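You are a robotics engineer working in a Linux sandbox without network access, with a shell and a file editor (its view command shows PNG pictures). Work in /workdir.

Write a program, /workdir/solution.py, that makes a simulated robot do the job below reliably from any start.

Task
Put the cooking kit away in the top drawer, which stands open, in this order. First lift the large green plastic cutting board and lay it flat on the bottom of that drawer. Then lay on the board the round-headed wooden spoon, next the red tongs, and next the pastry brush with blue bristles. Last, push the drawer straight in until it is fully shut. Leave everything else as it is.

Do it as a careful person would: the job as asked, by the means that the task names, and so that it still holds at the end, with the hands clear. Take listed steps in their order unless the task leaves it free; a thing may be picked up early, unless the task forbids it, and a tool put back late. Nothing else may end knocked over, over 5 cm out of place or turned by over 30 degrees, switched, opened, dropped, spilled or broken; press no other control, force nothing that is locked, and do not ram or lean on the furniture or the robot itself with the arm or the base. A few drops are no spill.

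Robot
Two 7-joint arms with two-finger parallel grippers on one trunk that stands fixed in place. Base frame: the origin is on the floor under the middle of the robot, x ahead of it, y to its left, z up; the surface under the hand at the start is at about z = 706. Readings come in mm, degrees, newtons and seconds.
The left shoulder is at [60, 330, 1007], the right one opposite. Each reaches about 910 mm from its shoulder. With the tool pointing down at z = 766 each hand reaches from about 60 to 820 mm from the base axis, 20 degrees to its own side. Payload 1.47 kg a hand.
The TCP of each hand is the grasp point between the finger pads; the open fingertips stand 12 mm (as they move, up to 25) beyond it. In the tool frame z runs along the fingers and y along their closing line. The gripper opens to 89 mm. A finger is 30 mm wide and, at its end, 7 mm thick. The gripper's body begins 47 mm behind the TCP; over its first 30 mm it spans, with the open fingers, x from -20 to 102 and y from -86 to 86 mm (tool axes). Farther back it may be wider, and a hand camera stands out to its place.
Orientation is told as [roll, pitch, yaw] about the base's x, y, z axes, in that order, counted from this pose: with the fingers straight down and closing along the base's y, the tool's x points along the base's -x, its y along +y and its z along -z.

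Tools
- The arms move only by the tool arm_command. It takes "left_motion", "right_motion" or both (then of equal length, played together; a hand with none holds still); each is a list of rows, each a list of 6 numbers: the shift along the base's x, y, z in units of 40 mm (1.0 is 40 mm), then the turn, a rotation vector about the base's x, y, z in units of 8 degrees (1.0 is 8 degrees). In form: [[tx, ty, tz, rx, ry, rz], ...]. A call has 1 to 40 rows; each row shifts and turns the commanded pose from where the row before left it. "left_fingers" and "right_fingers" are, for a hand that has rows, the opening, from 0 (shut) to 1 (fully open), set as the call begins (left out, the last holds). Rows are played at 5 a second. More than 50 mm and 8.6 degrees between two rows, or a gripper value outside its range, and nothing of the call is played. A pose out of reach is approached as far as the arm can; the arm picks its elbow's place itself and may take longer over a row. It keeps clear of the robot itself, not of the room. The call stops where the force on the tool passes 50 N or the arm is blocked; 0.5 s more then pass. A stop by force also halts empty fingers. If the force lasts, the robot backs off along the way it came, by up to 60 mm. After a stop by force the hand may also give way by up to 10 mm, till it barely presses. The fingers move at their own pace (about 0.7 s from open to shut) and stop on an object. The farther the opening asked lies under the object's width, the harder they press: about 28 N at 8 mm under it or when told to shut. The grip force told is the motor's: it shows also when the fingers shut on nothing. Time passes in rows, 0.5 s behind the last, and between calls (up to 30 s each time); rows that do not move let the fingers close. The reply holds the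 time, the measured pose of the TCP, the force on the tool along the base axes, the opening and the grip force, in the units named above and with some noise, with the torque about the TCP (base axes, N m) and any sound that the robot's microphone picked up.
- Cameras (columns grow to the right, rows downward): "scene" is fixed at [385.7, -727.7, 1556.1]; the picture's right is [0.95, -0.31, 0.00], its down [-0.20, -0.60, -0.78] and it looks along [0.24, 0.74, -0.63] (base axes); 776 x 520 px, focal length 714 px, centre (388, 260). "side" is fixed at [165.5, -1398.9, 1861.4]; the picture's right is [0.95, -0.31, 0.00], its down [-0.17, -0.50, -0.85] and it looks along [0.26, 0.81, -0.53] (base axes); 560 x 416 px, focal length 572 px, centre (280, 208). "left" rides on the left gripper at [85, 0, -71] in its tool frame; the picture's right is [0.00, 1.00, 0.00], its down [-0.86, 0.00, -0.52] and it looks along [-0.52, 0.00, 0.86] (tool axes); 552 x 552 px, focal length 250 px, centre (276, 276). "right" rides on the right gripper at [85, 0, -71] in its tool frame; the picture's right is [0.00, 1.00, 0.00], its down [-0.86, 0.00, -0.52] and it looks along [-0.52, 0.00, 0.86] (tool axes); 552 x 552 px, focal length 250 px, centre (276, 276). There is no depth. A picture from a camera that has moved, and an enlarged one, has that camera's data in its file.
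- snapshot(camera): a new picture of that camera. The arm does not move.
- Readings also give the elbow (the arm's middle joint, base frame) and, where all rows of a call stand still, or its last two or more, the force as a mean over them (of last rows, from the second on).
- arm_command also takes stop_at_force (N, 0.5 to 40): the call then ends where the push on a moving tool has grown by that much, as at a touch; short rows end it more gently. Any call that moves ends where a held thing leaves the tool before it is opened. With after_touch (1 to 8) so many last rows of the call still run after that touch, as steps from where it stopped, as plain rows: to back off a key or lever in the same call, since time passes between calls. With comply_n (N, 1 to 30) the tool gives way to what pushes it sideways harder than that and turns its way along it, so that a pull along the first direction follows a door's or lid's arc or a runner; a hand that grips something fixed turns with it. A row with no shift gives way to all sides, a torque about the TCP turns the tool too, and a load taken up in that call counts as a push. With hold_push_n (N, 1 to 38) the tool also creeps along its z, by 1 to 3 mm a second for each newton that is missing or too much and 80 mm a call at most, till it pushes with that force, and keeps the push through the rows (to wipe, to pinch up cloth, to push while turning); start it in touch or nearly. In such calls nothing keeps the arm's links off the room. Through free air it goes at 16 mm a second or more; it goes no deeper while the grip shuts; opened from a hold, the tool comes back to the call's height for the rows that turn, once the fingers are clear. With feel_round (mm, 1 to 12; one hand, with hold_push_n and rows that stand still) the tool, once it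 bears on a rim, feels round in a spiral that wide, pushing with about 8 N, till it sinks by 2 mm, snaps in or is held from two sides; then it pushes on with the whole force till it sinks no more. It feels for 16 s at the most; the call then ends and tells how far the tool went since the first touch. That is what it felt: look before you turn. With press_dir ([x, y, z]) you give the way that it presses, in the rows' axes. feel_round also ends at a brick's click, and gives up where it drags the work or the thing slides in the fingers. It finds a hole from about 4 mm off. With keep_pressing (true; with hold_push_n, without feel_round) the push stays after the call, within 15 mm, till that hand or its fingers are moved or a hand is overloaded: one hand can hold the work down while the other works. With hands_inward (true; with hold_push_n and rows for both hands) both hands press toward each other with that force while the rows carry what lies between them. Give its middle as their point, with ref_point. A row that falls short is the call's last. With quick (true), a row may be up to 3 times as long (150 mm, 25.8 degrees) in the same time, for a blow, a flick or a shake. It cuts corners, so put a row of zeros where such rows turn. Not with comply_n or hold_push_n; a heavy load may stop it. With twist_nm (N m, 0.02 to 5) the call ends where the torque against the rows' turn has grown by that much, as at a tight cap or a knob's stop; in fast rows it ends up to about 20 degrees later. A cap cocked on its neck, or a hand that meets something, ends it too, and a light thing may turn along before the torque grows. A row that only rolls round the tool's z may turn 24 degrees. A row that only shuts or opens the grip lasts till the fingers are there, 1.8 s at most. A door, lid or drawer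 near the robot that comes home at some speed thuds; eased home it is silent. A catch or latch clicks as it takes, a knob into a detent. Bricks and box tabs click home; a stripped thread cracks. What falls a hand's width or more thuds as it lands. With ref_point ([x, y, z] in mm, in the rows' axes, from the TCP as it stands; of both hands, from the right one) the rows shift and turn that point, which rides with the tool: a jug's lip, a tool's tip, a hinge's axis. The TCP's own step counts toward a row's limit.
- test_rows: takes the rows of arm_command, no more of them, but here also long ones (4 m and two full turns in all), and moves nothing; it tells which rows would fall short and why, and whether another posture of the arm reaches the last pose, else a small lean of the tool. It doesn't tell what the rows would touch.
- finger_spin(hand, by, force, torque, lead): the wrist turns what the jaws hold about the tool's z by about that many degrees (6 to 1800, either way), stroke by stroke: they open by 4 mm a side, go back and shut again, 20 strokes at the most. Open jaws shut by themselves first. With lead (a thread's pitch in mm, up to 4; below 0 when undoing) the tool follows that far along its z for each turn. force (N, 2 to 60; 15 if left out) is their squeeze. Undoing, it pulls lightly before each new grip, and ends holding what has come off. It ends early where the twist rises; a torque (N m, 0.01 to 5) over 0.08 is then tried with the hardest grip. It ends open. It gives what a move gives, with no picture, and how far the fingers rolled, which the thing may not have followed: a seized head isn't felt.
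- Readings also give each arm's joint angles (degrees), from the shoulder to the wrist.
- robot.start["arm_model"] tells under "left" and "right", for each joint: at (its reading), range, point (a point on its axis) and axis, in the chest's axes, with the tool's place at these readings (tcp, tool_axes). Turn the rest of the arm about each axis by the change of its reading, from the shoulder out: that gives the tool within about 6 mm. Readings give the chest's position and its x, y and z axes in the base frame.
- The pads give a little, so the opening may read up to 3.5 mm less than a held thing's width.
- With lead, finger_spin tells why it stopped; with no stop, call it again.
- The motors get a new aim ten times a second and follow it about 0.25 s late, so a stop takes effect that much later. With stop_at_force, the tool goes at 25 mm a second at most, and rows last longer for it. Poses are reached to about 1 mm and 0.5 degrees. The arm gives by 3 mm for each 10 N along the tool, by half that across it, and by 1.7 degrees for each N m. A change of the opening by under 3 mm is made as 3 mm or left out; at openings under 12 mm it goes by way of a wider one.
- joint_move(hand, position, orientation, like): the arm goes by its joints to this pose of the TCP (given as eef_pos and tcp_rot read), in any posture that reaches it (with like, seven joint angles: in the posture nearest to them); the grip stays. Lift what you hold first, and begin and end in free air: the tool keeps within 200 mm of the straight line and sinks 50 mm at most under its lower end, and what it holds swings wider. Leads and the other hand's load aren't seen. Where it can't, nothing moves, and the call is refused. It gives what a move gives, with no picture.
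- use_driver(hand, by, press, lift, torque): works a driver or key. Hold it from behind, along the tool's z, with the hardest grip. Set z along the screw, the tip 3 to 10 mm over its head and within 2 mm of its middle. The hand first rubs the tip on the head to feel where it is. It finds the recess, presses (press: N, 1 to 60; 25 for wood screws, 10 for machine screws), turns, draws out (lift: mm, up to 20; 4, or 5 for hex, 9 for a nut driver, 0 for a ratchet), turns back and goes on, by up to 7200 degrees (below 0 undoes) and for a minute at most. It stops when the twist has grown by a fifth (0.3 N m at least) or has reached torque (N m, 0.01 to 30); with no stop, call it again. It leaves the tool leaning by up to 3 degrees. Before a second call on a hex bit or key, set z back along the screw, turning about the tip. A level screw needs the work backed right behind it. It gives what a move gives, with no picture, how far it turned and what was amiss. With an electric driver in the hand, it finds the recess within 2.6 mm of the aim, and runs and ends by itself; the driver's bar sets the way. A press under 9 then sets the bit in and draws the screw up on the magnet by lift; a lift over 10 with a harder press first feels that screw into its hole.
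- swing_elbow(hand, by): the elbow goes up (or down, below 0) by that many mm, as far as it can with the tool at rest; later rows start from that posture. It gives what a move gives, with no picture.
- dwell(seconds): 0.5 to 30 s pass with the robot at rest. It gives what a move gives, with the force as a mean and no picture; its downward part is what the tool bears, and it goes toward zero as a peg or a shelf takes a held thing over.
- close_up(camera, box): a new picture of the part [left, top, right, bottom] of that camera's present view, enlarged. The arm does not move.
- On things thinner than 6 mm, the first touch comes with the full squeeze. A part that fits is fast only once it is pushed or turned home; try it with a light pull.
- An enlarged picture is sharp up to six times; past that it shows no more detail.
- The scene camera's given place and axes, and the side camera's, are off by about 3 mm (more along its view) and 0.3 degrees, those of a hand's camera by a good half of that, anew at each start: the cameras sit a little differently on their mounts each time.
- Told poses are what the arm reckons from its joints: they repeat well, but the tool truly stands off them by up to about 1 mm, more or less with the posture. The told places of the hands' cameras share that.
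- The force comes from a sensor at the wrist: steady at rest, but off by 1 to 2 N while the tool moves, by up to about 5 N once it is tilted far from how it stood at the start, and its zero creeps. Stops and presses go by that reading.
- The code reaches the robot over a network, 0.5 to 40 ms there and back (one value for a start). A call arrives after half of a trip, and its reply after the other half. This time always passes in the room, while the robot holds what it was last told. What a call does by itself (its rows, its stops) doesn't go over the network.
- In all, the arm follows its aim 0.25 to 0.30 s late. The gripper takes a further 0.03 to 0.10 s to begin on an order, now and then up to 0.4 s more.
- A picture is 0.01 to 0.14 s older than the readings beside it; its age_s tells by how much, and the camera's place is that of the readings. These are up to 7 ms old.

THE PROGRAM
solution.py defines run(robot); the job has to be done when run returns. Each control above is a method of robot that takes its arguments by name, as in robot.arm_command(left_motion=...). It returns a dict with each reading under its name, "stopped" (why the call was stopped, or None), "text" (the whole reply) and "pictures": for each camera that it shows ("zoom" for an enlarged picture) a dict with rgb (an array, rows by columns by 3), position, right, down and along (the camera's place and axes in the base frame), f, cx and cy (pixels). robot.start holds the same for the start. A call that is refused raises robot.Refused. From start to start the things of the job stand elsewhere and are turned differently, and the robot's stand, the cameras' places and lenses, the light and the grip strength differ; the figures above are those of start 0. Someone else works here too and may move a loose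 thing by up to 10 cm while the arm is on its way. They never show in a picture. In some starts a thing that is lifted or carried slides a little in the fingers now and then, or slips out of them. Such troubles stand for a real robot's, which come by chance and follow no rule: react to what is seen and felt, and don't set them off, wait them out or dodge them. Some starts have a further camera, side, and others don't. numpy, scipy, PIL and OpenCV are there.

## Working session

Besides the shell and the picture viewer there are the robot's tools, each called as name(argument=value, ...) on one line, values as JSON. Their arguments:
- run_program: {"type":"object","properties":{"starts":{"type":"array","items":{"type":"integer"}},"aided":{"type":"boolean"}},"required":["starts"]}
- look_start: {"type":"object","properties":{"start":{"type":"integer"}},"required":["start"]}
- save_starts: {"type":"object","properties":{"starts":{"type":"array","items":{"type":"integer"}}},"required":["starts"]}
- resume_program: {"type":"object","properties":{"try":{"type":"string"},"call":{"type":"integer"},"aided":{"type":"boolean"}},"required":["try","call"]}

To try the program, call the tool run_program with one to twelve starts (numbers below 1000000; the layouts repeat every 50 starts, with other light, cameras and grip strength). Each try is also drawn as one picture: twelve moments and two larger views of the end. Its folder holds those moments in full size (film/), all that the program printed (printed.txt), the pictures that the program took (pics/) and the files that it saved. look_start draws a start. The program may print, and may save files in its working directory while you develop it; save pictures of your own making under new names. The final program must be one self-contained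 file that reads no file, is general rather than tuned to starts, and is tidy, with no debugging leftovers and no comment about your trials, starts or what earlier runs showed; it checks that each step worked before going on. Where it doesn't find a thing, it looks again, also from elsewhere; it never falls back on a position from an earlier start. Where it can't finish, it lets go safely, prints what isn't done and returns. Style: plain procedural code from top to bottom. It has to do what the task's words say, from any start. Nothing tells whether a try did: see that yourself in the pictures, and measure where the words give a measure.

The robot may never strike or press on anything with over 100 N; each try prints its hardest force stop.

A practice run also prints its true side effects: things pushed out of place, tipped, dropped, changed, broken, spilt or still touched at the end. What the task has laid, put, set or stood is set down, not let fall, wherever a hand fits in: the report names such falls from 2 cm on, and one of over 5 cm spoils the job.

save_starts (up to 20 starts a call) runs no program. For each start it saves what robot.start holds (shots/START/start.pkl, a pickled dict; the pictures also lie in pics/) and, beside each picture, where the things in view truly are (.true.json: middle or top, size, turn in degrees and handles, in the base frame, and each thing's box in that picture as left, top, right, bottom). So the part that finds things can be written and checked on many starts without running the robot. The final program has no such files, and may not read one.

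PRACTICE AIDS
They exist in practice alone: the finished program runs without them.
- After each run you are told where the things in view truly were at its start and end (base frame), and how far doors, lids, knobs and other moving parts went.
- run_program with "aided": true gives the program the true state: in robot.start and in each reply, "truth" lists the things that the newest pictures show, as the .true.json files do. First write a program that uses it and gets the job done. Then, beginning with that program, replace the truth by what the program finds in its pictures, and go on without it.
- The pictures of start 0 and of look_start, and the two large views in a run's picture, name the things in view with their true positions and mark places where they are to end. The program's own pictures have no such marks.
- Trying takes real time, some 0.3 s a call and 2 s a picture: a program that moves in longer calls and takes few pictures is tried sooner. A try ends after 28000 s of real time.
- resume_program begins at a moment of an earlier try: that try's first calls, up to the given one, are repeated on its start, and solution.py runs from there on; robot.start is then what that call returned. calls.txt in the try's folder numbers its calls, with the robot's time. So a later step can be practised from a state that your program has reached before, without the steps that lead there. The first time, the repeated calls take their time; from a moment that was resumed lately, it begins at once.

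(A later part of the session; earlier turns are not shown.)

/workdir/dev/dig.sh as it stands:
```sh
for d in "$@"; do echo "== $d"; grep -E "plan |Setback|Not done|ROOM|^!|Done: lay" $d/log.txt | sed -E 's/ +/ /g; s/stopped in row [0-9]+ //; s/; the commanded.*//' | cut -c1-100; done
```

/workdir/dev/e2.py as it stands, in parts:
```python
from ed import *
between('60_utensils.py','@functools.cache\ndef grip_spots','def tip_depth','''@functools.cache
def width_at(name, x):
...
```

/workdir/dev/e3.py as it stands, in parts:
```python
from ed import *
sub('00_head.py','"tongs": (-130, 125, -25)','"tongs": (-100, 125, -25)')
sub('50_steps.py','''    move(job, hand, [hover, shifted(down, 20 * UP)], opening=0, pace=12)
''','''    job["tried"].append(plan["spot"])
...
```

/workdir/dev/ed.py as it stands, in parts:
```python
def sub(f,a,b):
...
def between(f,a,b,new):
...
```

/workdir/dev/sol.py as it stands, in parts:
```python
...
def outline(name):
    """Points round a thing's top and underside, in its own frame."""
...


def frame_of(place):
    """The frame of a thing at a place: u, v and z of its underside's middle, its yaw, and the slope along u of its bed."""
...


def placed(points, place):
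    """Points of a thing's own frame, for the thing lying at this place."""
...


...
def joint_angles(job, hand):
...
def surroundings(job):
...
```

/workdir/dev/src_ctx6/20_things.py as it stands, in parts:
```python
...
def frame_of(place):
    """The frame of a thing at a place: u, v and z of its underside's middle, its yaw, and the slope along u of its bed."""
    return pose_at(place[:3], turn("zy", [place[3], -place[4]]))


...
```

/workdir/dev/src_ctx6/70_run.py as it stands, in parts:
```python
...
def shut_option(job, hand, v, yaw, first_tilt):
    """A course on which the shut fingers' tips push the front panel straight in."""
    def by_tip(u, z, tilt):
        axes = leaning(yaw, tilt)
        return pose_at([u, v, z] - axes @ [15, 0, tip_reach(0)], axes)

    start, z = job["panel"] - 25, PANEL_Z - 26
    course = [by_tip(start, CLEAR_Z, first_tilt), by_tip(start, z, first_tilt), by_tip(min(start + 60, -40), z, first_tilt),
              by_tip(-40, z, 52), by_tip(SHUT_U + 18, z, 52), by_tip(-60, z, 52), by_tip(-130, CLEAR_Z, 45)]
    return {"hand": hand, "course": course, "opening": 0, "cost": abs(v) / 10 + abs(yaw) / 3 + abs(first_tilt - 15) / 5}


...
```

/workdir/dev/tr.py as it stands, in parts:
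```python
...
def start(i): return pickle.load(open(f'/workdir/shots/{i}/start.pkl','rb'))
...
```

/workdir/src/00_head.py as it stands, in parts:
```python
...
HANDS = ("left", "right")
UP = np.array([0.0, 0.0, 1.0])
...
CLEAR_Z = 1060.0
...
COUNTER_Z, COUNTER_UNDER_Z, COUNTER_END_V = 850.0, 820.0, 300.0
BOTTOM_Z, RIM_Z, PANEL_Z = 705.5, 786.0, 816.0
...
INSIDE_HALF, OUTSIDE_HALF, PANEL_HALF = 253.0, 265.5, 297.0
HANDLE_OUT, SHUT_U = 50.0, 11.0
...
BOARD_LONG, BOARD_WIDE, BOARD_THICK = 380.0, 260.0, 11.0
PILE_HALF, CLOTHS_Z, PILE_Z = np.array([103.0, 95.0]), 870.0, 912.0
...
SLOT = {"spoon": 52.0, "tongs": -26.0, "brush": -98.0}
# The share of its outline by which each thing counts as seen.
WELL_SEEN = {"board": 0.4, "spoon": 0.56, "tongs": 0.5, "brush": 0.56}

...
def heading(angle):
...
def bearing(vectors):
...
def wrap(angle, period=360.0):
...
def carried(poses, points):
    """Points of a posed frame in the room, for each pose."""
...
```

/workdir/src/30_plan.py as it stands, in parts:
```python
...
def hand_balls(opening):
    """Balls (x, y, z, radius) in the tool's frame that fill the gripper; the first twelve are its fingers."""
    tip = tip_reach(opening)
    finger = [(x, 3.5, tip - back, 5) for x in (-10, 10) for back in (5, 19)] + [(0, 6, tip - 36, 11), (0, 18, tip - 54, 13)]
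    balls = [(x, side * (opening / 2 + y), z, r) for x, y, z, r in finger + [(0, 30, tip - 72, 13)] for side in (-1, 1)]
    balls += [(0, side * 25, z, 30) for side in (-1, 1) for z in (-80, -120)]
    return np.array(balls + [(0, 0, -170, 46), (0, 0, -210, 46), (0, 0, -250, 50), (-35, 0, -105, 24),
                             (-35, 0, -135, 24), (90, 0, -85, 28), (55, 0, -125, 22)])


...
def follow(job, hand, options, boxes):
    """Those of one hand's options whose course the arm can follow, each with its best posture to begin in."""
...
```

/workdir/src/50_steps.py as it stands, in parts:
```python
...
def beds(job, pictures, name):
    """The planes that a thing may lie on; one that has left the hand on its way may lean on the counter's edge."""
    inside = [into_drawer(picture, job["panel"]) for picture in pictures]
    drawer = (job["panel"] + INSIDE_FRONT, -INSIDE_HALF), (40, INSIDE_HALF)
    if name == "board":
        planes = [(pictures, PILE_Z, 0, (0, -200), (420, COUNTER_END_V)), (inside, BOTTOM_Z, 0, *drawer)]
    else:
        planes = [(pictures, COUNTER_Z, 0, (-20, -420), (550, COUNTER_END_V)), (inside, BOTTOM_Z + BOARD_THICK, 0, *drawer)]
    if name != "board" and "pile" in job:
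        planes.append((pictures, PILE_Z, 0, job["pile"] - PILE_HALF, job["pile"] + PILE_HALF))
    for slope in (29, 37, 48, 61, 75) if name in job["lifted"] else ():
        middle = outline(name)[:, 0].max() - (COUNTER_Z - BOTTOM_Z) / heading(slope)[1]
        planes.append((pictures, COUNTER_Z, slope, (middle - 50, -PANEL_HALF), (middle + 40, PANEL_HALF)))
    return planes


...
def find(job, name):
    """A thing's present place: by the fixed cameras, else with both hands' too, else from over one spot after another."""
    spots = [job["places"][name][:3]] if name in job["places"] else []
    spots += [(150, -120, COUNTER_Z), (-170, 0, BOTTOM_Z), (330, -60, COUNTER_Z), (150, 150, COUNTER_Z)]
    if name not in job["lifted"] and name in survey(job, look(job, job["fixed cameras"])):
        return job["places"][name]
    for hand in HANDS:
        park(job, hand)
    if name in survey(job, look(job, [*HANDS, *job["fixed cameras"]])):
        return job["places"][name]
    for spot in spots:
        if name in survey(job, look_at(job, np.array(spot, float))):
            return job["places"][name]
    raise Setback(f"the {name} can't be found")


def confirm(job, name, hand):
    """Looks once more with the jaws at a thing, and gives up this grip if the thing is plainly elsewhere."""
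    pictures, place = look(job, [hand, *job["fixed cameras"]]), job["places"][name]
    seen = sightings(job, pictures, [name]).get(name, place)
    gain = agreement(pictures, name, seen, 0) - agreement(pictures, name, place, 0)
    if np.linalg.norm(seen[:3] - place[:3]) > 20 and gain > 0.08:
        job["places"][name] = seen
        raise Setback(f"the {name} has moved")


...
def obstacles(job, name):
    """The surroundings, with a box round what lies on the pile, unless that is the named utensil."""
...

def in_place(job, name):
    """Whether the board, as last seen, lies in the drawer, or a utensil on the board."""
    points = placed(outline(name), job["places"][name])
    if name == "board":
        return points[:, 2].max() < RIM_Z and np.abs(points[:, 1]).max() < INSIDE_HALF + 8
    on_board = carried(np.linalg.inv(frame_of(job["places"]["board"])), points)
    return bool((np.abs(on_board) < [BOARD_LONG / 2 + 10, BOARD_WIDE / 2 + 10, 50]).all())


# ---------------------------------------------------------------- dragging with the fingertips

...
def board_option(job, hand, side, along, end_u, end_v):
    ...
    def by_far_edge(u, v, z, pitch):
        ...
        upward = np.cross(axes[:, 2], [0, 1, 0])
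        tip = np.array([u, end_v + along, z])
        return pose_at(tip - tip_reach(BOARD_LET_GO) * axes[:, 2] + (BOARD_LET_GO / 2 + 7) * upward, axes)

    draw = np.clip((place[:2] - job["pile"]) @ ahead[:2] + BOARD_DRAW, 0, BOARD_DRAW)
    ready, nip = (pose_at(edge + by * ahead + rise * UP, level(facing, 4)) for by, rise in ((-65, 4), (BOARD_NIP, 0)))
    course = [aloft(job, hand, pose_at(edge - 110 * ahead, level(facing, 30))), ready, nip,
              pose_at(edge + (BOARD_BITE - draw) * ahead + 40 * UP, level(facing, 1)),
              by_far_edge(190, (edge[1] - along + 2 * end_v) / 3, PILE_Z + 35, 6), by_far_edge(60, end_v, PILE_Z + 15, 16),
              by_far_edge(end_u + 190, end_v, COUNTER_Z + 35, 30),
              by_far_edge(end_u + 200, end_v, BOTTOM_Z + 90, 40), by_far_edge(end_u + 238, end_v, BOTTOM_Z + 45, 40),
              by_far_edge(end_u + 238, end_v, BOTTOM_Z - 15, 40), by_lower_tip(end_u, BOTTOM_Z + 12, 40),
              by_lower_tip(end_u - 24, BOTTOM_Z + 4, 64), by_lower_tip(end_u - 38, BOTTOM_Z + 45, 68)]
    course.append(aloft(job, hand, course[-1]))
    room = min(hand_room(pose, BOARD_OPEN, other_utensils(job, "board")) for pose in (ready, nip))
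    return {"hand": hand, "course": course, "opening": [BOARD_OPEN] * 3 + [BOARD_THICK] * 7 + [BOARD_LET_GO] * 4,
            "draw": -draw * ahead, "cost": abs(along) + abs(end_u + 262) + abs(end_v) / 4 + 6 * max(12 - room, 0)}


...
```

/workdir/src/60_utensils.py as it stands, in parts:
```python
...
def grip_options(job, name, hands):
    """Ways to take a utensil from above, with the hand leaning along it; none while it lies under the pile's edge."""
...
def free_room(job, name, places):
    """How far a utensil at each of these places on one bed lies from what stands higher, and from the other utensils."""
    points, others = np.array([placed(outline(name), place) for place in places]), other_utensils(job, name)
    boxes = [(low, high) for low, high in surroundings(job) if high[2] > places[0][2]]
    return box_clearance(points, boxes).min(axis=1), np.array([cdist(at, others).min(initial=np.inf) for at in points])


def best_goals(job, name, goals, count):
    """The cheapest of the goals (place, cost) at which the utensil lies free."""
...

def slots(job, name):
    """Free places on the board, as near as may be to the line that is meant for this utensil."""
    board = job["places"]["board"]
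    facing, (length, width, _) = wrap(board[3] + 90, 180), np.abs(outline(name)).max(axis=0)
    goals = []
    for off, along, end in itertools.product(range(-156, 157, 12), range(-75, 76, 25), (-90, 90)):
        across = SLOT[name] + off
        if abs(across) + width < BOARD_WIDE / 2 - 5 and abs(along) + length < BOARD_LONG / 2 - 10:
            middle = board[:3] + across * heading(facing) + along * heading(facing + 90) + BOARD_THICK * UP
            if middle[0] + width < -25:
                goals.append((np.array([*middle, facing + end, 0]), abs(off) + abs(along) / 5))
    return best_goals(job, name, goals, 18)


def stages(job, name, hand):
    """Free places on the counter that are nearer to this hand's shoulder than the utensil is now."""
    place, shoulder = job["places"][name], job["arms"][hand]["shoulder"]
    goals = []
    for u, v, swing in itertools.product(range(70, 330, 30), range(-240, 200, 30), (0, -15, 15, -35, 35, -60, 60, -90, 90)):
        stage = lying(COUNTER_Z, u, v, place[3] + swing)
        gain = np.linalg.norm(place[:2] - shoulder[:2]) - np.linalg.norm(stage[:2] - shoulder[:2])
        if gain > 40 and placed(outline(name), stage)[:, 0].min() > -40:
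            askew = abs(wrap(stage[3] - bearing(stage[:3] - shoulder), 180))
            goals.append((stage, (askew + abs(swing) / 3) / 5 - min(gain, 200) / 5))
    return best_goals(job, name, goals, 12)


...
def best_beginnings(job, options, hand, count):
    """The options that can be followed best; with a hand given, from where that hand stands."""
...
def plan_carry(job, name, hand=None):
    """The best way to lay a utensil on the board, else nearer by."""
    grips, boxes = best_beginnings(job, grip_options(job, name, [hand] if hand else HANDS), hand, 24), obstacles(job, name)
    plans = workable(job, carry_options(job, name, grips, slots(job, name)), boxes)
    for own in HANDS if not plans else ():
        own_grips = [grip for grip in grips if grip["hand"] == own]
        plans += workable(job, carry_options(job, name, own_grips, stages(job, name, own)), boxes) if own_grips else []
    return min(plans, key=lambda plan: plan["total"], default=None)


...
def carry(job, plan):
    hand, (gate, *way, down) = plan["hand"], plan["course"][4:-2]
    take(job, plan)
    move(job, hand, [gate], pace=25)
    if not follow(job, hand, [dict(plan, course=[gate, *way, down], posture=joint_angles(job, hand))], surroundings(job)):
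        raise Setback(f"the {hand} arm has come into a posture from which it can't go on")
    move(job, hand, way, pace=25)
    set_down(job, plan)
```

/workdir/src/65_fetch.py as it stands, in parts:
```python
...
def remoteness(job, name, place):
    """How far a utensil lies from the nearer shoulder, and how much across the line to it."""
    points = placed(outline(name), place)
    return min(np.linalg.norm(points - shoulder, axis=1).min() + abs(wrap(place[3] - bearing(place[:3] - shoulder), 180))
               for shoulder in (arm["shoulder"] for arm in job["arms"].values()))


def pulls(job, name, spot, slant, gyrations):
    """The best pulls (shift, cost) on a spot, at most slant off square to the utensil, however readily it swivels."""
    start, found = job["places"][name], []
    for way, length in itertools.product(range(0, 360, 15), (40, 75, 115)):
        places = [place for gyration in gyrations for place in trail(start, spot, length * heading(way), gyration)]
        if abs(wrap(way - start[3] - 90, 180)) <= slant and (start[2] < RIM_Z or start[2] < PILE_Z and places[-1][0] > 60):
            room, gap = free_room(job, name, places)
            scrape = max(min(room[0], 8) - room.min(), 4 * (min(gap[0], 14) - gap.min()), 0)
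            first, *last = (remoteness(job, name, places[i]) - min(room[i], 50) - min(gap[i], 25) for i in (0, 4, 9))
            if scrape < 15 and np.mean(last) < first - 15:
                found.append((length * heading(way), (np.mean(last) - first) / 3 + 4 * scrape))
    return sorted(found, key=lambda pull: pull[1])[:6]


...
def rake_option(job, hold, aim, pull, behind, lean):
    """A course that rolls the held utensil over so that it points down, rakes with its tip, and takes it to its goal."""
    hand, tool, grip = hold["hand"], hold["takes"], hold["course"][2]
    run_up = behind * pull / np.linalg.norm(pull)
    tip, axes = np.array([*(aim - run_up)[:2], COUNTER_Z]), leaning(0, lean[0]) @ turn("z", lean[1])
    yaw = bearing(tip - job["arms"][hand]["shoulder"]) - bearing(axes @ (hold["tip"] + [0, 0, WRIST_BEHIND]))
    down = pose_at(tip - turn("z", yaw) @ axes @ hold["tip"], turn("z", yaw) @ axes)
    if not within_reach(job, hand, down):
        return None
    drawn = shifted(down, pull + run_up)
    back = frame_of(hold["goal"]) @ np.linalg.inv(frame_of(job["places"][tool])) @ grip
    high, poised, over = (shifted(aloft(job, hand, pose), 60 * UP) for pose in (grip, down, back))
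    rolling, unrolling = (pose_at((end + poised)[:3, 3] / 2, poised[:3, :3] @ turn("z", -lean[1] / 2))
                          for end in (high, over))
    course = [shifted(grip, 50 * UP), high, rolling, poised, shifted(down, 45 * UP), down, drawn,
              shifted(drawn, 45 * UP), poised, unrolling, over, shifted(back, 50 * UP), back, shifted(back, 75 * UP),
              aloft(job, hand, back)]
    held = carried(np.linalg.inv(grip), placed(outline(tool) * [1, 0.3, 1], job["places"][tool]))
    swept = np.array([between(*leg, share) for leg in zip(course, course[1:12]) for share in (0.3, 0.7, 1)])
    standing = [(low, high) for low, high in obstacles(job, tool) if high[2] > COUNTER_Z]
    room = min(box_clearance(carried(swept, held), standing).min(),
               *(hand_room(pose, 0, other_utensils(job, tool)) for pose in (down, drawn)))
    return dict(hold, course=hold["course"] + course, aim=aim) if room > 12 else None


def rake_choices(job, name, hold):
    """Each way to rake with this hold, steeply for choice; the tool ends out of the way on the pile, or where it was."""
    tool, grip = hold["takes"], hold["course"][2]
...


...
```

```bash
cd /workdir; cp -r src dev/src_ctx7; cd dev; cat ed.py; python3 - <<'E'
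from ed import *
sub('00_head.py','{"board": 0.4, "spoon"','{"board": 0.56, "spoon"')
between('50_steps.py','def in_place','# ---------------------------------------------------------------- dragging','''def overhang(job, name, place):
    """How far a utensil at this place stands out over the board's edges, or above what may lie on the board."""
    points = carried(np.linalg.inv(frame_of(job["places"]["board"])), placed(outline(name), place))
    return (np.abs(points) - [BOARD_LONG / 2, BOARD_WIDE / 2, 45]).max()


def in_place(job, name):
    """Whether the board, as last seen, lies in the drawer, or a utensil on the board."""
    place = job["places"][name]
    if name != "board":
        return overhang(job, name, place) < 10
    points = placed(outline(name), place)
    return points[:, 2].max() < RIM_Z and np.abs(points[:, 1]).max() < INSIDE_HALF + 8


''')
between('60_utensils.py','def slots','def stages','''def slots(job, name):
    """Free places on the board and out from under the counter, as near as may be to the line meant for this utensil."""
    board = job["places"]["board"]
    facing, goals = wrap(board[3] + 90, 180), []
    for off, along, end, swing in itertools.product(range(-156, 157, 12), range(-75, 76, 25), (-90, 90),
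                                                    (0, -20, 20, -40, 40)):
        middle = board[:3] + (SLOT[name] + off) * heading(facing) + along * heading(facing + 90) + BOARD_THICK * UP
        slot = np.array([*middle, facing + end + swing, 0])
        if overhang(job, name, slot) < -5 and placed(outline(name), slot)[:, 0].max() < -25:
            goals.append((slot, abs(off) + abs(along) / 5 + 3 * abs(swing)))
    return best_goals(job, name, goals, 18)


''')
E
cd ..; grep -n "def between" -A8 dev/ed.py; cat mk; cat src/10_see.py; awk 'length>120{print FILENAME":"FNR": "length}' src/*.py
```

```text
def sub(f,a,b):
    f='/workdir/src/'+f if '/' not in f else f
    s=open(f).read(); assert s.count(a)==1,(f,a,s.count(a)); open(f,'w').write(s.replace(a,b))
def between(f,a,b,new):
    f='/workdir/src/'+f if '/' not in f else f
    s=open(f).read(); i=s.index(a); j=s.index(b,i) if b else len(s); open(f,'w').write(s[:i]+new+s[j:])
4:def between(f,a,b,new):
5-    f='/workdir/src/'+f if '/' not in f else f
6-    s=open(f).read(); i=s.index(a); j=s.index(b,i) if b else len(s); open(f,'w').write(s[:i]+new+s[j:])
#!/bin/bash
cd /workdir; cat src/*.py > dev/sol.py
if [ "$1" = final ]; then cp dev/sol.py solution.py; else cat dev/sol.py dev/shim.py $1 > solution.py; fi
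python3 -c "import ast;ast.parse(open('/workdir/solution.py').read())"; wc -l solution.py

# ---------------------------------------------------------------- pictures

def in_frame(picture, origin, axes):
    """The picture with its camera's place told in another frame."""
    moved = dict(picture, position=(np.array(picture["position"], float) - origin) @ axes)
    for key in ("right", "down", "along"):
        moved[key] = np.array(picture[key], float) @ axes
    return moved


def camera_matrix(picture):
    """Maps an offset from the camera to homogeneous array indices (column, row)."""
    along = np.asarray(picture["along"])
    return np.array([picture["f"] * np.asarray(picture["right"]) + (picture["cx"] - 0.5) * along,
                     picture["f"] * np.asarray(picture["down"]) + (picture["cy"] - 0.5) * along, along])


def project(picture, points):
    seen = (points - picture["position"]) @ camera_matrix(picture).T
    return seen[..., :2] / np.maximum(seen[..., 2:], 1e-3)


def sample(picture, layer, points):
    """A layer of the picture at these points of the room; NaN where the picture doesn't show them."""
    pixel = project(picture, points)
    return map_coordinates(layer, [pixel[..., 1], pixel[..., 0]], order=1, cval=np.nan)


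def plan_view(picture, layer, corner, row_step, column_step, shape):
    """A layer of the picture laid onto a plane's grid; NaN where the picture doesn't show it."""
    mapping = camera_matrix(picture) @ np.column_stack([column_step, row_step, corner - picture["position"]])
    view = cv2.warpPerspective(layer, mapping, shape[::-1], flags=cv2.INTER_LINEAR | cv2.WARP_INVERSE_MAP,
                               borderValue=np.nan)
    rows, columns = np.ogrid[:shape[0], :shape[1]]
    view[mapping[2, 0] * columns + mapping[2, 1] * rows + mapping[2, 2] < 20] = np.nan
    return view


def brightness(picture):
    grey = cv2.cvtColor(np.ascontiguousarray(picture["rgb"]), cv2.COLOR_RGB2GRAY).astype(np.float32)
    return np.log(cv2.GaussianBlur(grey, (0, 0), 0.7) + 25)


# ---------------------------------------------------------------- finding the drawer

def drawer_edges(length):
    """The drawer's upper edges as (start, end, normal), with this much of its box in view."""
    edges = [((u, -PANEL_HALF, PANEL_Z), (u, PANEL_HALF, PANEL_Z), (1, 0, 0)) for u in (0, PANEL_THICK)]
    edges.append(((INSIDE_FRONT, -INSIDE_HALF, RIM_Z), (INSIDE_FRONT, INSIDE_HALF, RIM_Z), (1, 0, 0)))
    for side in (-1, 1):
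        edges.append(((0, side * PANEL_HALF, PANEL_Z), (PANEL_THICK, side * PANEL_HALF, PANEL_Z), (0, 1, 0)))
        for v in (INSIDE_HALF, OUTSIDE_HALF):
            edges.append(((INSIDE_FRONT, side * v, RIM_Z), (length, side * v, RIM_Z), (0, 1, 0)))
    return np.array(edges, float)


def edge_points(edges, spacing):
    counts = [int(np.linalg.norm(end - start) / spacing) + 2 for start, end, _ in edges]
    points = np.vstack([np.linspace(start, end, n) for (start, end, _), n in zip(edges, counts)])
    return points, np.repeat(edges[:, 2], counts, axis=0)


def edge_strength(pictures, greys, points, normals, reach):
    """How plainly, from 0 to 1, the pictures show a step in brightness across these points."""
    total = 0.0
    for picture, grey in zip(pictures, greys):
        step = sample(picture, grey, points + reach * normals) - sample(picture, grey, points - reach * normals)
        total = total + np.tanh(np.abs(np.nan_to_num(step)) / 0.2).mean(axis=-1)
    return total / len(pictures)


def drawer_guesses(pictures, greys, count):
    """The likeliest places (x, y, yaw) of the front panel's middle, from a sweep over the floor ahead."""
    cell, size = 5.0, 320
    guesses = []
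    for yaw in np.arange(-80.0, 81.0, 1.5):
        axes = turn("z", yaw)
        corner = np.array([400.0, 0.0, 0.0]) - axes @ np.array([1.0, 1.0, 0.0]) * cell * size / 2
        steps = {}
        for z in (RIM_Z, PANEL_Z):
            views = [plan_view(p, g, corner + z * UP, axes[:, 0] * cell, axes[:, 1] * cell, (size, size))
                     for p, g in zip(pictures, greys)]
            slopes = np.tanh(np.abs(np.nan_to_num(np.gradient(np.array(views), axis=(1, 2)))) / 0.1)
            steps[z] = (slopes[0] - slopes[1]).sum(axis=0)
        score = np.zeros((size, size), np.float32)
        for start, end, normal in drawer_edges(350.0):
            extent = np.maximum(np.round((end - start)[:2] / cell), 1).astype(int)
            sums = cv2.boxFilter(steps[start[2]], -1, (int(extent[1]), int(extent[0])), normalize=False)
            shift = np.round((start + end)[:2] / 2 / cell).astype(int)
            score += (normal[0] - normal[1]) * np.roll(sums, -shift, axis=(0, 1))
        row, column = np.unravel_index(score.argmax(), score.shape)
        guesses.append((score.max(), *(corner + axes @ np.array([row, column, 0]) * cell)[:2], yaw))
    return [guess[1:] for guess in sorted(guesses, reverse=True)[:count]]


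def climb(score, start, steps):
    """The nearest maximum of score, and its value."""
    start = np.array(start, float)
    simplex = np.vstack([start, start + np.diag(steps)])
    best = minimize(lambda x: -score(x), start, method="Nelder-Mead",
                    options={"initial_simplex": simplex, "xatol": 0.05, "fatol": 1e-4, "maxfev": 250})
    return best.x, -best.fun


def find_room(pictures):
    """The room frame's origin and yaw and the front panel's u, or None if the drawer isn't plain to see."""
    greys = [brightness(picture) for picture in pictures]
    points, normals = edge_points(drawer_edges(350.0), 8.0)

    def fit(place, reach=2.5):
        axes = turn("z", place[2])
        return edge_strength(pictures, greys, points @ axes.T + [place[0], place[1], 0], normals @ axes.T, reach)

    fits = [climb(lambda x: fit(x, 4.0), guess, [5, 5, 1]) for guess in drawer_guesses(pictures, greys, 4)]
    place = max(fits, key=lambda f: f[1])[0]
    for way in (0, 90):
        guesses = [place + shift * heading(place[2] + way) for shift in np.arange(-24.0, 25.0, 6.0)]
        place, strength = max((climb(fit, guess, [2, 2, 0.3]) for guess in guesses), key=lambda f: f[1])
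    aside = np.mean([fit(place + [*shift, 0]) for shift in itertools.product((-37, 37), repeat=2)])
    axes, panel = turn("z", place[2]), np.array([place[0], place[1], 0.0])

    outs = np.arange(300.0, 520.0)
    edges = np.array([((0, -INSIDE_HALF, z), (0, COUNTER_END_V, z), (1, 0, 0)) for z in (COUNTER_Z, COUNTER_UNDER_Z)])
    line, across = edge_points(edges, 8.0)
    lines = (line + outs[:, None, None] * np.array([1.0, 0, 0])) @ axes.T + panel
    counter = edge_strength(pictures, greys, lines, across @ axes.T, 2.5)
    if strength < aside + 0.12 or counter.max() < np.median(counter) + 0.15:
        return None
    out = outs[counter.argmax()]
    return panel + out * axes[:, 0], place[2], -out
src/20_things.py:61: 123
src/30_plan.py:92: 125
src/50_steps.py:30: 124
src/50_steps.py:62: 122
src/50_steps.py:184: 123
src/60_utensils.py:46: 121
src/60_utensils.py:75: 124
src/60_utensils.py:133: 123
src/60_utensils.py:190: 122
src/65_fetch.py:25: 121
src/65_fetch.py:34: 123
src/65_fetch.py:75: 121
src/65_fetch.py:100: 121
src/70_run.py:24: 124
```

```bash
cd /workdir/dev; python3 - <<'E'
from ed import *
sub('20_things.py','"""The frame of a thing at a place: u, v and z of its underside\'s middle, its yaw, and the slope along u of its bed."""','"""The frame of a thing at a place: u, v and z of its underside\'s middle, its yaw, and its bed\'s slope along u."""')
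sub('30_plan.py','''    finger = [(x, 3.5, tip - back, 5) for x in (-10, 10) for back in (5, 19)] + [(0, 6, tip - 36, 11), (0, 18, tip - 54, 13)]
    balls = [(x, side * (opening / 2 + y), z, r) for x, y, z, r in finger + [(0, 30, tip - 72, 13)] for side in (-1, 1)]
''','''    finger = [(x, 3.5, tip - back, 5) for x in (-10, 10) for back in (5, 19)]
    finger += [(0, 6, tip - 36, 11), (0, 18, tip - 54, 13), (0, 30, tip - 72, 13)]
    balls = [(x, side * (opening / 2 + y), z, r) for x, y, z, r in finger for side in (-1, 1)]
''')
sub('30_plan.py','''that fill the gripper; the first twelve are its fingers."""''','''that fill the gripper and its camera."""''')
sub('50_steps.py','''        planes = [(pictures, COUNTER_Z, 0, (-20, -420), (550, COUNTER_END_V)), (inside, BOTTOM_Z + BOARD_THICK, 0, *drawer)]''','''        planes = [(pictures, COUNTER_Z, 0, (-20, -420), (550, COUNTER_END_V)),
                  (inside, BOTTOM_Z + BOARD_THICK, 0, *drawer)]''')
sub('50_steps.py','''"""A thing's present place: by the fixed cameras, else with both hands' too, else from over one spot after another."""''','''"""A thing's present place: by the fixed cameras, else with the hands' too, else from over spot after spot."""''')
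sub('50_steps.py','''              by_far_edge(190, (edge[1] - along + 2 * end_v) / 3, PILE_Z + 35, 6), by_far_edge(60, end_v, PILE_Z + 15, 16),
              by_far_edge(end_u + 190, end_v, COUNTER_Z + 35, 30),
''','''              by_far_edge(190, (edge[1] - along + 2 * end_v) / 3, PILE_Z + 35, 6),
              by_far_edge(60, end_v, PILE_Z + 15, 16), by_far_edge(end_u + 190, end_v, COUNTER_Z + 35, 30),
''')
sub('50_steps.py','f"the {name} has moved"','f"the {name} turned out to lie elsewhere"')
sub('60_utensils.py','"""How far a utensil at each of these places on one bed lies from what stands higher, and from the other utensils."""','"""How far a utensil at each of these places on one bed lies from what stands higher, and from other utensils."""')
sub('60_utensils.py','''    for u, v, swing in itertools.product(range(70, 330, 30), range(-240, 200, 30), (0, -15, 15, -35, 35, -60, 60, -90, 90)):''','''    for u, v, swing in itertools.product(range(70, 330, 30), range(-240, 200, 30),
                                         (0, -15, 15, -35, 35, -60, 60, -90, 90)):''')
sub('60_utensils.py','''    grips, boxes = best_beginnings(job, grip_options(job, name, [hand] if hand else HANDS), hand, 24), obstacles(job, name)
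''','''    grips = best_beginnings(job, grip_options(job, name, [hand] if hand else HANDS), hand, 24)
    boxes = obstacles(job, name)
''')
sub('60_utensils.py','''    if not follow(job, hand, [dict(plan, course=[gate, *way, down], posture=joint_angles(job, hand))], surroundings(job)):
''','''    rest = dict(plan, course=[gate, *way, down], posture=joint_angles(job, hand))
    if not follow(job, hand, [rest], surroundings(job)):
''')
sub('65_fetch.py','''    return min(np.linalg.norm(points - shoulder, axis=1).min() + abs(wrap(place[3] - bearing(place[:3] - shoulder), 180))
               for shoulder in (arm["shoulder"] for arm in job["arms"].values()))
''','''    shoulders = np.array([arm["shoulder"] for arm in job["arms"].values()])
    return (cdist(shoulders, points).min(axis=1) + np.abs(wrap(place[3] - bearing(place[:3] - shoulders), 180))).min()
''')
sub('65_fetch.py','''        if abs(wrap(way - start[3] - 90, 180)) <= slant and (start[2] < RIM_Z or start[2] < PILE_Z and places[-1][0] > 60):
''','''        stays_on_bed = start[2] < RIM_Z or (start[2] < PILE_Z and places[-1][0] > 60)
        if stays_on_bed and abs(wrap(way - start[3] - 90, 180)) <= slant:
''')
sub('65_fetch.py','"""A course that rolls the held utensil over so that it points down, rakes with its tip, and takes it to its goal."""','"""A course that rolls the held utensil over till it points down, rakes with its tip, and takes it to its goal."""')
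sub('65_fetch.py','"""Each way to rake with this hold, steeply for choice; the tool ends out of the way on the pile, or where it was."""','"""Each way to rake with this hold, steeply for choice; the tool ends aside on the pile, or where it was."""')
sub('70_run.py','''    course = [by_tip(start, CLEAR_Z, first_tilt), by_tip(start, z, first_tilt), by_tip(min(start + 60, -40), z, first_tilt),
              by_tip(-40, z, 52), by_tip(SHUT_U + 18, z, 52), by_tip(-60, z, 52), by_tip(-130, CLEAR_Z, 45)]
''','''    course = [by_tip(start, CLEAR_Z, first_tilt), by_tip(start, z, first_tilt),
              by_tip(min(start + 60, -40), z, first_tilt), by_tip(-40, z, 52), by_tip(SHUT_U + 18, z, 52),
              by_tip(-60, z, 52), by_tip(-130, CLEAR_Z, 45)]
''')
E
cd ..; awk 'length>120{print FILENAME":"FNR": "length}' src/*.py; for f in src/*.py; do echo $f; head -3 $f | cat -A | cut -c1-40; tail -2 $f | cat -A | cut -c1-40; done; ./mk; cd dev; OMP_NUM_THREADS=1 python3 t_fetch.py 38:tongs 18:spoon 18:brush
```

```text
src/00_head.py
"""Put the cutting board, spoon, tongs a
$
Lengths are mm, angles degrees. All plan
    return points @ np.swapaxes(poses[..
$
src/10_see.py
$
# --------------------------------------
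$
    out = outs[counter.argmax()]$
    return panel + out * axes[:, 0], pla
src/20_things.py
$
$
# --------------------------------------
            fits.append((share + agreeme
    return max(fits, key=lambda fit: fit
src/30_plan.py
$
$
# --------------------------------------
        found.sort(key=lambda option: op
    return found$
src/40_move.py
$
$
# --------------------------------------
        set_jaws(job, plans[0]["hand"], 
    return look(job, [plans[0]["hand"], 
src/50_steps.py
$
$
# --------------------------------------
        return False$
    return in_place(job, "board")$
src/60_utensils.py
$
$
# --------------------------------------
    move(job, hand, way, pace=25)$
    set_down(job, plan)$
src/65_fetch.py
$
$
# --------------------------------------
        find(job, name)$
    return in_place(job, name)$
src/70_run.py
$
$
# --------------------------------------
    except (Setback, robot.Refused) as s
        print(f"The hands may not be cle
1614 solution.py
38:tongs
   plan_carry right tongs x-25 t30 c9 1s -> [-156.     0.   716.5   90. ]
18:spoon
   plan_rake right tongs x125 t60 c-120 9s aim -88 behind 36 goal [ 200.   109.   912.  -154.3] tip [ 465.8 -112.6  850. ] pull [-151.    0.    0.] pitch 43 tilt 70 xz -0.81 -> [326.  -27.9 850.   74.6]
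   plan_drag right spoon x-138 t68 c95 1s pull [-37.5 -65.    0. ] -> [294.8 -94.7 850.   71.9]
   plan_drag right spoon x-138 t55 c54 1s pull [-20.   34.6   0. ] -> [285.3 -64.  850.   67.2]
   plan_drag right spoon x-138 t40 c24 1s pull [-34.6 -20.    0. ] -> [258.5 -87.6 850.   63.7]
   plan_drag right spoon x-138 t40 c23 1s pull [-40.   0.   0.] -> [229.9 -93.9 850.   58.3]
   plan_drag right spoon x-113 t40 c37 2s pull [-38.6 -10.4   0. ] -> [ 197.5 -108.4  850.    54.5]
18:brush
   plan_carry right brush x-5 t15 c9 2s -> [-228.     0.   716.5  -90. ]
```

run_program(starts=[68,88,53,59,71,77], aided=true)

```text
start 68: the program ran to its end; ended at 473 s after 214 calls; force stops 0; side effects: none; picture: runs/050_start68/film.png
truly, at the start (base frame, mm): plastic board middle [870.0, 60.0, 917.0], turned -90.0 degrees; top linen unit drawer inside top [513.0, -49.0, 706.0], turned -90.0 degrees; wooden spoon middle [1080.0, -76.0, 858.0], turned 103.0 degrees; tongs middle [817.0, -238.0, 865.0], turned -176.0 degrees; pastry brush middle [790.0, -300.0, 857.0], turned 0.0 degrees; top linen unit drawer middle [445.0, -49.0, 725.0], slid to 450.0 (shut 0.0, open 495.0)
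truly, at the end (base frame, mm): plastic board middle [988.0, -48.0, 711.0], turned -90.0 degrees; wooden spoon middle [1042.0, -49.0, 724.0], turned 90.0 degrees; tongs middle [952.0, -42.0, 731.0], turned 89.0 degrees; pastry brush middle [896.0, -43.0, 722.0], turned -91.0 degrees; top linen unit drawer middle [895.0, -49.0, 725.0], slid to -0.0 (shut 0.0, open 495.0)
truly, parts that move: top linen unit drawer slides from 0 (shut) to 495 (open) mm: 450 at the start, -0 to 450 on the way, -0 at the end; soap dispenser pump slides from 0 (shut) to 13 (open) mm: -0 at the start, -0 to -0 on the way, -0 at the end; second linen unit drawer slides from 0 (shut) to 495 (open) mm: 0 at the start, 0 to 0 on the way, 0 at the end; third linen unit drawer slides from 0 (shut) to 495 (open) mm: 0 at the start, 0 to 0 on the way, 0 at the end
Setback: the fingers met something above the brush.

start 88: the program ran to its end; ended at 313 s after 155 calls; force stops 0; side effects: none; picture: runs/050_start88/film.png
truly, at the start (base frame, mm): plastic board middle [941.0, -290.0, 917.0], turned -135.0 degrees; top linen unit drawer inside top [611.0, -114.0, 706.0], turned -135.0 degrees; wooden spoon middle [958.0, -492.0, 858.0], turned -141.0 degrees; tongs middle [746.0, -379.0, 865.0], turned 104.0 degrees; pastry brush middle [600.0, -481.0, 856.0], turned 114.0 degrees; top linen unit drawer middle [563.0, -67.0, 725.0], slid to 450.0 (shut 0.0, open 495.0)
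truly, at the end (base frame, mm): plastic board middle [947.0, -448.0, 711.0], turned -135.0 degrees; wooden spoon middle [993.0, -483.0, 724.0], turned -135.0 degrees; pastry brush middle [885.0, -381.0, 722.0], turned -135.0 degrees; top linen unit drawer middle [881.0, -385.0, 725.0], slid to -0.0 (shut 0.0, open 495.0); glass tumbler middle [515.0, -611.0, 901.0], turned -135.0 degrees
truly, parts that move: top linen unit drawer slides from 0 (shut) to 495 (open) mm: 450 at the start, -0 to 450 on the way, -0 at the end; soap dispenser pump slides from 0 (shut) to 13 (open) mm: -0 at the start, -0 to -0 on the way, -0 at the end; second linen unit drawer slides from 0 (shut) to 495 (open) mm: 0 at the start, 0 to 0 on the way, 0 at the end; third linen unit drawer slides from 0 (shut) to 495 (open) mm: 0 at the start, 0 to 0 on the way, 0 at the end
Setback: the brush turned out to lie elsewhere.

start 53: the program ran to its end; ended at 276 s after 131 calls; force stops 0; side effects: none; picture: runs/050_start53/film.png
truly, at the start (base frame, mm): plastic board middle [870.0, 110.0, 917.0], turned -90.0 degrees; top linen unit drawer inside top [513.0, 1.0, 706.0], turned -90.0 degrees; wooden spoon middle [792.0, -46.0, 858.0], turned 3.0 degrees; tongs middle [773.0, -123.0, 862.0], turned 0.0 degrees; pastry brush middle [766.0, -287.0, 856.0], turned 18.0 degrees; top linen unit drawer middle [445.0, 1.0, 725.0], slid to 450.0 (shut 0.0, open 495.0)
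truly, at the end (base frame, mm): plastic board middle [990.0, 2.0, 711.0], turned -90.0 degrees; wooden spoon middle [1043.0, 1.0, 724.0], turned -90.0 degrees; tongs middle [982.0, -7.0, 731.0], turned -89.0 degrees; pastry brush middle [898.0, 7.0, 722.0], turned -91.0 degrees; top linen unit drawer middle [895.0, 1.0, 725.0], slid to -0.0 (shut 0.0, open 495.0)
truly, parts that move: top linen unit drawer slides from 0 (shut) to 495 (open) mm: 450 at the start, -0 to 450 on the way, -0 at the end; soap dispenser pump slides from 0 (shut) to 13 (open) mm: -0 at the start, -0 to -0 on the way, -0 at the end; second linen unit drawer slides from 0 (shut) to 495 (open) mm: 0 at the start, 0 to 0 on the way, 0 at the end

start 59: the program ran to its end; ended at 281 s after 138 calls; force stops 0; side effects: none; picture: runs/050_start59/film.png
truly, at the start (base frame, mm): plastic board middle [870.0, 60.0, 917.0], turned -90.0 degrees; top linen unit drawer inside top [513.0, -49.0, 706.0], turned -90.0 degrees; wooden spoon middle [818.0, -146.0, 858.0], turned 179.0 degrees; tongs middle [825.0, -225.0, 865.0], turned 0.0 degrees; pastry brush middle [790.0, -300.0, 857.0], turned 0.0 degrees; top linen unit drawer middle [445.0, -49.0, 725.0], slid to 450.0 (shut 0.0, open 495.0)
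truly, at the end (base frame, mm): plastic board middle [989.0, -41.0, 711.0], turned -90.0 degrees; wooden spoon middle [1046.0, -35.0, 724.0], turned -91.0 degrees; tongs middle [984.0, -44.0, 731.0], turned -88.0 degrees; pastry brush middle [896.0, -29.0, 722.0], turned -90.0 degrees; top linen unit drawer middle [895.0, -49.0, 725.0], slid to -0.0 (shut 0.0, open 495.0)
truly, parts that move: top linen unit drawer slides from 0 (shut) to 495 (open) mm: 450 at the start, -0 to 450 on the way, -0 at the end; soap dispenser pump slides from 0 (shut) to 13 (open) mm: -0 at the start, -0 to -0 on the way, -0 at the end; second linen unit drawer slides from 0 (shut) to 495 (open) mm: 0 at the start, 0 to 0 on the way, 0 at the end
Setback: the fingers met something above the tongs.

start 71: the program ran to its end; ended at 381 s after 201 calls; force stops 0; side effects: none; picture: runs/050_start71/film.png
truly, at the start (base frame, mm): plastic board middle [870.0, 60.0, 917.0], turned -90.0 degrees; top linen unit drawer inside top [513.0, -49.0, 706.0], turned -90.0 degrees; wooden spoon middle [835.0, -97.0, 858.0], turned -169.0 degrees; tongs middle [790.0, -247.0, 865.0], turned -3.0 degrees; pastry brush middle [760.0, -352.0, 856.0], turned -175.0 degrees; top linen unit drawer middle [445.0, -49.0, 725.0], slid to 450.0 (shut 0.0, open 495.0)
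truly, at the end (base frame, mm): plastic board middle [988.0, -44.0, 711.0], turned -90.0 degrees; wooden spoon middle [1017.0, -54.0, 724.0], turned -84.0 degrees; tongs middle [983.0, -55.0, 731.0], turned -91.0 degrees; pastry brush middle [898.0, -43.0, 722.0], turned 90.0 degrees; top linen unit drawer middle [895.0, -49.0, 725.0], slid to -0.0 (shut 0.0, open 495.0)
truly, parts that move: top linen unit drawer slides from 0 (shut) to 495 (open) mm: 450 at the start, -0 to 450 on the way, -0 at the end; soap dispenser pump slides from 0 (shut) to 13 (open) mm: -0 at the start, -0 to -0 on the way, -0 at the end; second linen unit drawer slides from 0 (shut) to 495 (open) mm: 0 at the start, 0 to 0 on the way, 0 at the end
Setback: stopped in row 11 (right hand): the held thing left the tool; the commanded pose is now the measured 
Setback: stopped in row 1 (left hand): the held thing left the tool; the commanded pose is now the measured on
Setback: stopped in row 3 (left hand): the held thing left the tool; the commanded pose is now the measured on

start 77: the program ran to its end; ended at 292 s after 143 calls; force stops 0; side effects: none; picture: runs/050_start77/film.png
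truly, at the start (base frame, mm): plastic board middle [870.0, 60.0, 917.0], turned -90.0 degrees; top linen unit drawer inside top [513.0, -49.0, 706.0], turned -90.0 degrees; wooden spoon middle [860.0, -170.0, 858.0], turned 0.0 degrees; tongs middle [825.0, -226.0, 865.0], turned 0.0 degrees; pastry brush middle [799.0, -102.0, 856.0], turned -173.0 degrees; top linen unit drawer middle [445.0, -49.0, 725.0], slid to 450.0 (shut 0.0, open 495.0)
truly, at the end (base frame, mm): plastic board middle [985.0, -43.0, 711.0], turned -90.0 degrees; wooden spoon middle [1032.0, -50.0, 724.0], turned -90.0 degrees; tongs middle [970.0, -63.0, 731.0], turned -90.0 degrees; pastry brush middle [882.0, -49.0, 722.0], turned 89.0 degrees; top linen unit drawer middle [895.0, -49.0, 725.0], slid to -0.0 (shut 0.0, open 495.0)
truly, parts that move: top linen unit drawer slides from 0 (shut) to 495 (open) mm: 450 at the start, -0 to 450 on the way, -0 at the end; soap dispenser pump slides from 0 (shut) to 13 (open) mm: -0 at the start, -0 to -0 on the way, -0 at the end; second linen unit drawer slides from 0 (shut) to 495 (open) mm: 0 at the start, 0 to 0 on the way, 0 at the end
Setback: the brush turned out to lie elsewhere.
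```

```bash
cd /workdir; sh dev/dig.sh runs/050_start71 runs/050_start88 | cut -c1-150; grep "see tongs" runs/050_start88/log.txt | tail -2; grep -n -B6 -A3 "held thing left" runs/050_start71/log.txt | grep -v "see " | cut -c1-140
```

```text
== runs/050_start71
ROOM err [-1.3 0.4] -0.1 -439.0
Done: lay the board in the drawer.
 plan carry spoon 2.2 ('right', 'spoon', 40, 30, '[-81.4 6. 716.5 90.1]', 20)
 plan carry spoon 0.9 ('right', 'spoon', 40, 30, '[-75.7 6.7 716.5 90. ]', 23)
Setback: (right hand): the held thing left the tool
 plan carry spoon 2.2 ('left', 'spoon', 40, 15, '[-81.4 5. 716.5 -90.3]', 12)
 plan carry spoon 0.9 ('left', 'spoon', 40, 15, '[-84. 0.7 716.5 -90.3]', 12)
Setback: (left hand): the held thing left the tool
 plan carry spoon 1.8 ('left', 'spoon', 55, 15, '[-81.2 4.9 716.5 -90.2]', 16)
 plan carry spoon 1.0 ('left', 'spoon', 55, 15, '[-81.6 -1.5 716.5 -90.4]', 16)
Setback: (left hand): the held thing left the tool
 plan carry spoon 2.3 ('left', 'spoon', 70, 15, '[-81.7 5. 716.5 -90.2]', 19)
 plan carry spoon 0.9 ('left', 'spoon', 70, 15, '[-83.8 2.6 716.5 -90.4]', 20)
Done: lay the spoon on the board.
 plan carry tongs 2.7 ('right', 'tongs', -25, 15, '[-160.3 4.2 716.5 -90.3]', 4)
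 plan carry tongs 1.2 ('right', 'tongs', -25, 15, '[-153.8 7. 716.5 -90. ]', 7)
Done: lay the tongs on the board.
 plan carry brush 2.2 ('right', 'brush', 10, 15, '[-232.4 10.8 716.5 90.1]', 8)
 plan carry brush 0.9 ('right', 'brush', 10, 15, '[-226. 6.3 716.5 89.8]', 9)
Done: lay the brush on the board.
== runs/050_start88
ROOM err [ 1.8 -0.1] 0.48 -461.0
Done: lay the board in the drawer.
 plan carry spoon 0.5 None
 plan drag spoon 1.3 ('right', 'spoon', 113, 55, '[-53. -53.]', -5)
 plan drag spoon 0.6 ('right', 'spoon', 113, 55, '[-53. -53.]', -2)
 plan carry spoon 1.6 ('right', 'spoon', 25, 41, '[-82.4 5.9 716.5 -91.2]', 93)
 plan drag spoon 1.8 ('right', 'spoon', 63, 40, '[-20. -34.6]', 14)
 plan carry spoon 0.7 ('right', 'spoon', 25, 41, '[-80.7 8.2 716.5 -90.4]', 96)
Done: lay the spoon on the board.
 plan carry tongs 1.4 ('right', 'tongs', -25, 30, '[-168.7 8.1 716.5 89.7]', 9)
 plan carry tongs 1.3 ('right', 'tongs', -25, 30, '[-159. 8.3 716.5 89.5]', 13)
Done: lay the tongs on the board.
 plan carry brush 1.9 ('right', 'brush', 10, 15, '[-237. -0.7 716.5 -90.2]', 5)
 plan carry brush 0.8 ('right', 'brush', 10, 15, '[-230.8 4.7 716.5 -90. ]', 7)
Setback: the brush turned out to lie elsewhere.
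 plan carry brush 1.9 ('right', 'brush', 10, 15, '[-230.8 4.7 716.5 -90. ]', 5)
 plan carry brush 0.9 ('right', 'brush', 10, 15, '[-230.7 6.1 716.5 -90.1]', 9)
Done: lay the brush on the board.
      see tongs [-161.7   10.2  716.5   88.6    0. ] 0.64 err [-1.   2.7] 0.0 true [-172.8   21.5  731. ] tilt 0 z [716.0, 746.0] @141
      see tongs [-162.9    9.3  716.5   88.7    0. ] 0.85 err [-1.9  3.8] 0.2 true [-172.8   21.5  731. ] tilt 0 z [716.0, 746.0] @145
54-  [44] 88s arm r [128.2 -55.1 884. ] t30 y11 F [ 0.3 -0.4  0.2] w 28.5 0.1 q [ 13  47   6  74 -14  30  15]   
55-  [45] 90s arm r [127.9 -54.1 879.4] t30 y11 F [ 0.2 -0.5  0.6] w 28.5 0.2 q [ 13  47   6  74 -14  30  15]  stopped in row 6 (right hand)
56-  [46] 90s arm r [127.7 -54.2 879.9] t30 y11 F [ 0.2 -0.4  0.1] w 28.5 0.0 q [ 13  47   6  74 -14  30  15]   
58-  [50] 94s arm r [128.1 -55.  880.2] t30 y11 F [ 0.3 -0.3  0.2] w 11.2 25.9 q [ 13  47   6  74 -14  30  15]   
59-  [51] 95s arm r [127.8 -53.8 895.4] t30 y11 F [ 0.2 -0.2 -0.5] w 11.2 25.7 q [ 13  46   6  74 -14  31  15]   
60:  [52] 97s arm r [-114.6  -54.8  895.2] t30 y12 F [0.5 0.6 0. ] w 0.0 20.9 q [ 26   6  -2 134 -29  11  39]  stopped in row 11 (right hand
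61:Setback: stopped in row 11 (right hand): the held thing left the tool; the commanded pose is now the measured one.
62-  [53] 98s arm r [-114.2  -54.9  895.5] t30 y12 F [0.2 0.1 0.1] w 0.0 20.8 q [ 26   6  -2 134 -29  12  39]   
63-  [54] 100s arm r [-114.2  -54.9  895.5] t30 y12 F [0.3 0.1 0. ] w 28.0 0.1 q [ 26   6  -2 134 -29  12  39]   
64-  [55] 102s arm r [-114.   -55.1  955. ] t30 y12 F [ 0.3 -0.2  0. ] w 28.0 0.0 q [ 25  -1   0 132 -19  21  30]   
--
81-  [68] 130s arm l [-152.2  -27.8  749.9] t15 y-133 F [ 0.  -0.4  0.3] w 27.5 0.1 q [  34   45    5   90   16   48 -107]   
82-  [69] 131s arm l [-152.3  -27.8  745.4] t15 y-133 F [-0.2  0.2  1.2] w 27.5 0.1 q [  34   45    5   90   16   48 -107]  stopped in row 5
83-  [70] 132s arm l [-152.2  -27.9  746.6] t15 y-133 F [ 0.1 -0.2  0.2] w 27.5 0.1 q [  34   45    5   90   16   48 -107]   
85-  [74] 137s arm l [-151.9  -28.   746.6] t15 y-133 F [-0.3  0.1  2.2] w 10.8 25.9 q [  34   45    5   90   16   48 -107]   
86-  [75] 138s arm l [-152.9  -27.7  760.1] t15 y-133 F [ 0.  -0.1  0.2] w 5.5 1.9 q [  33   43    5   90   15   49 -106]   
87:  [76] 138s arm l [-152.8  -27.7  760. ] t15 y-133 F [ 0.  -0.2  0.1] w 0.0 21.2 q [  33   43    5   90   15   49 -106]  stopped in row 1
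88:Setback: stopped in row 1 (left hand): the held thing left the tool; the commanded pose is now the measured one.
89-  [77] 140s arm l [-152.9  -27.7  759.9] t15 y-133 F [ 0.  -0.2  0.1] w 0.0 21.3 q [  33   43    5   90   15   49 -106]   
90-  [78] 141s arm l [-152.9  -27.7  759.9] t15 y-133 F [ 0.  -0.1  0.1] w 28.0 0.1 q [  33   43    5   90   15   49 -106]   
91-  [79] 144s arm l [-152.4  -27.8  875.2] t15 y-133 F [ 0.1 -0.1  0.1] w 28.0 0.0 q [  32   34    6   87   13   62 -102]   
--
108-  [92] 170s arm l [-166.4  -45.7  750.4] t15 y-132 F [-0.1 -0.3  0.1] w 44.8 0.0 q [  40   44    0   90   20   48 -107]   
109-  [93] 171s arm l [-166.3  -45.5  744.3] t15 y-132 F [-0.4  0.1  1. ] w 44.8 0.1 q [  39   45    0   90   20   48 -107]  stopped in row 
110-  [94] 172s arm l [-166.2  -45.3  746.4] t15 y-132 F [-0.2 -0.2  0.1] w 44.8 0.0 q [  39   45    0   90   20   48 -107]   
112-  [98] 177s arm l [-163.5  -46.9  753.1] t15 y-131 F [-0.1  1.1  9. ] w 14.0 25.9 q [  39   44    0   90   20   48 -107]   
113-  [99] 178s arm l [-168.7  -44.7  757.3] t15 y-134 F [ 0.1 -0.3  4.4] w 0.0 19.9 q [  40   43    0   90   20   49 -107]   
114:  [100] 179s arm l [-148.3  -52.9  757.8] t15 y-124 F [-0.2 -0.3  0. ] w 0.0 20.6 q [ 40  46  -2  87  22  48 -98]  stopped in row 3 (lef
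115:Setback: stopped in row 3 (left hand): the held thing left the tool; the commanded pose is now the measured one.
116-  [101] 180s arm l [-148.4  -52.8  757.6] t15 y-123 F [-0.1 -0.2  0. ] w 0.0 21.0 q [ 40  46  -1  87  22  48 -98]   
117-  [102] 182s arm l [-148.3  -52.9  758. ] t15 y-123 F [-0.2 -0.3  0.1] w 44.8 0.1 q [ 40  45  -1  87  22  48 -98]   
118-  [103] 184s arm l [-147.9  -52.7  875.2] t15 y-123 F [ 0.  -0.2 -0.1] w 44.8 0.0 q [ 40  35  -2  84  18  60 -93]   
```

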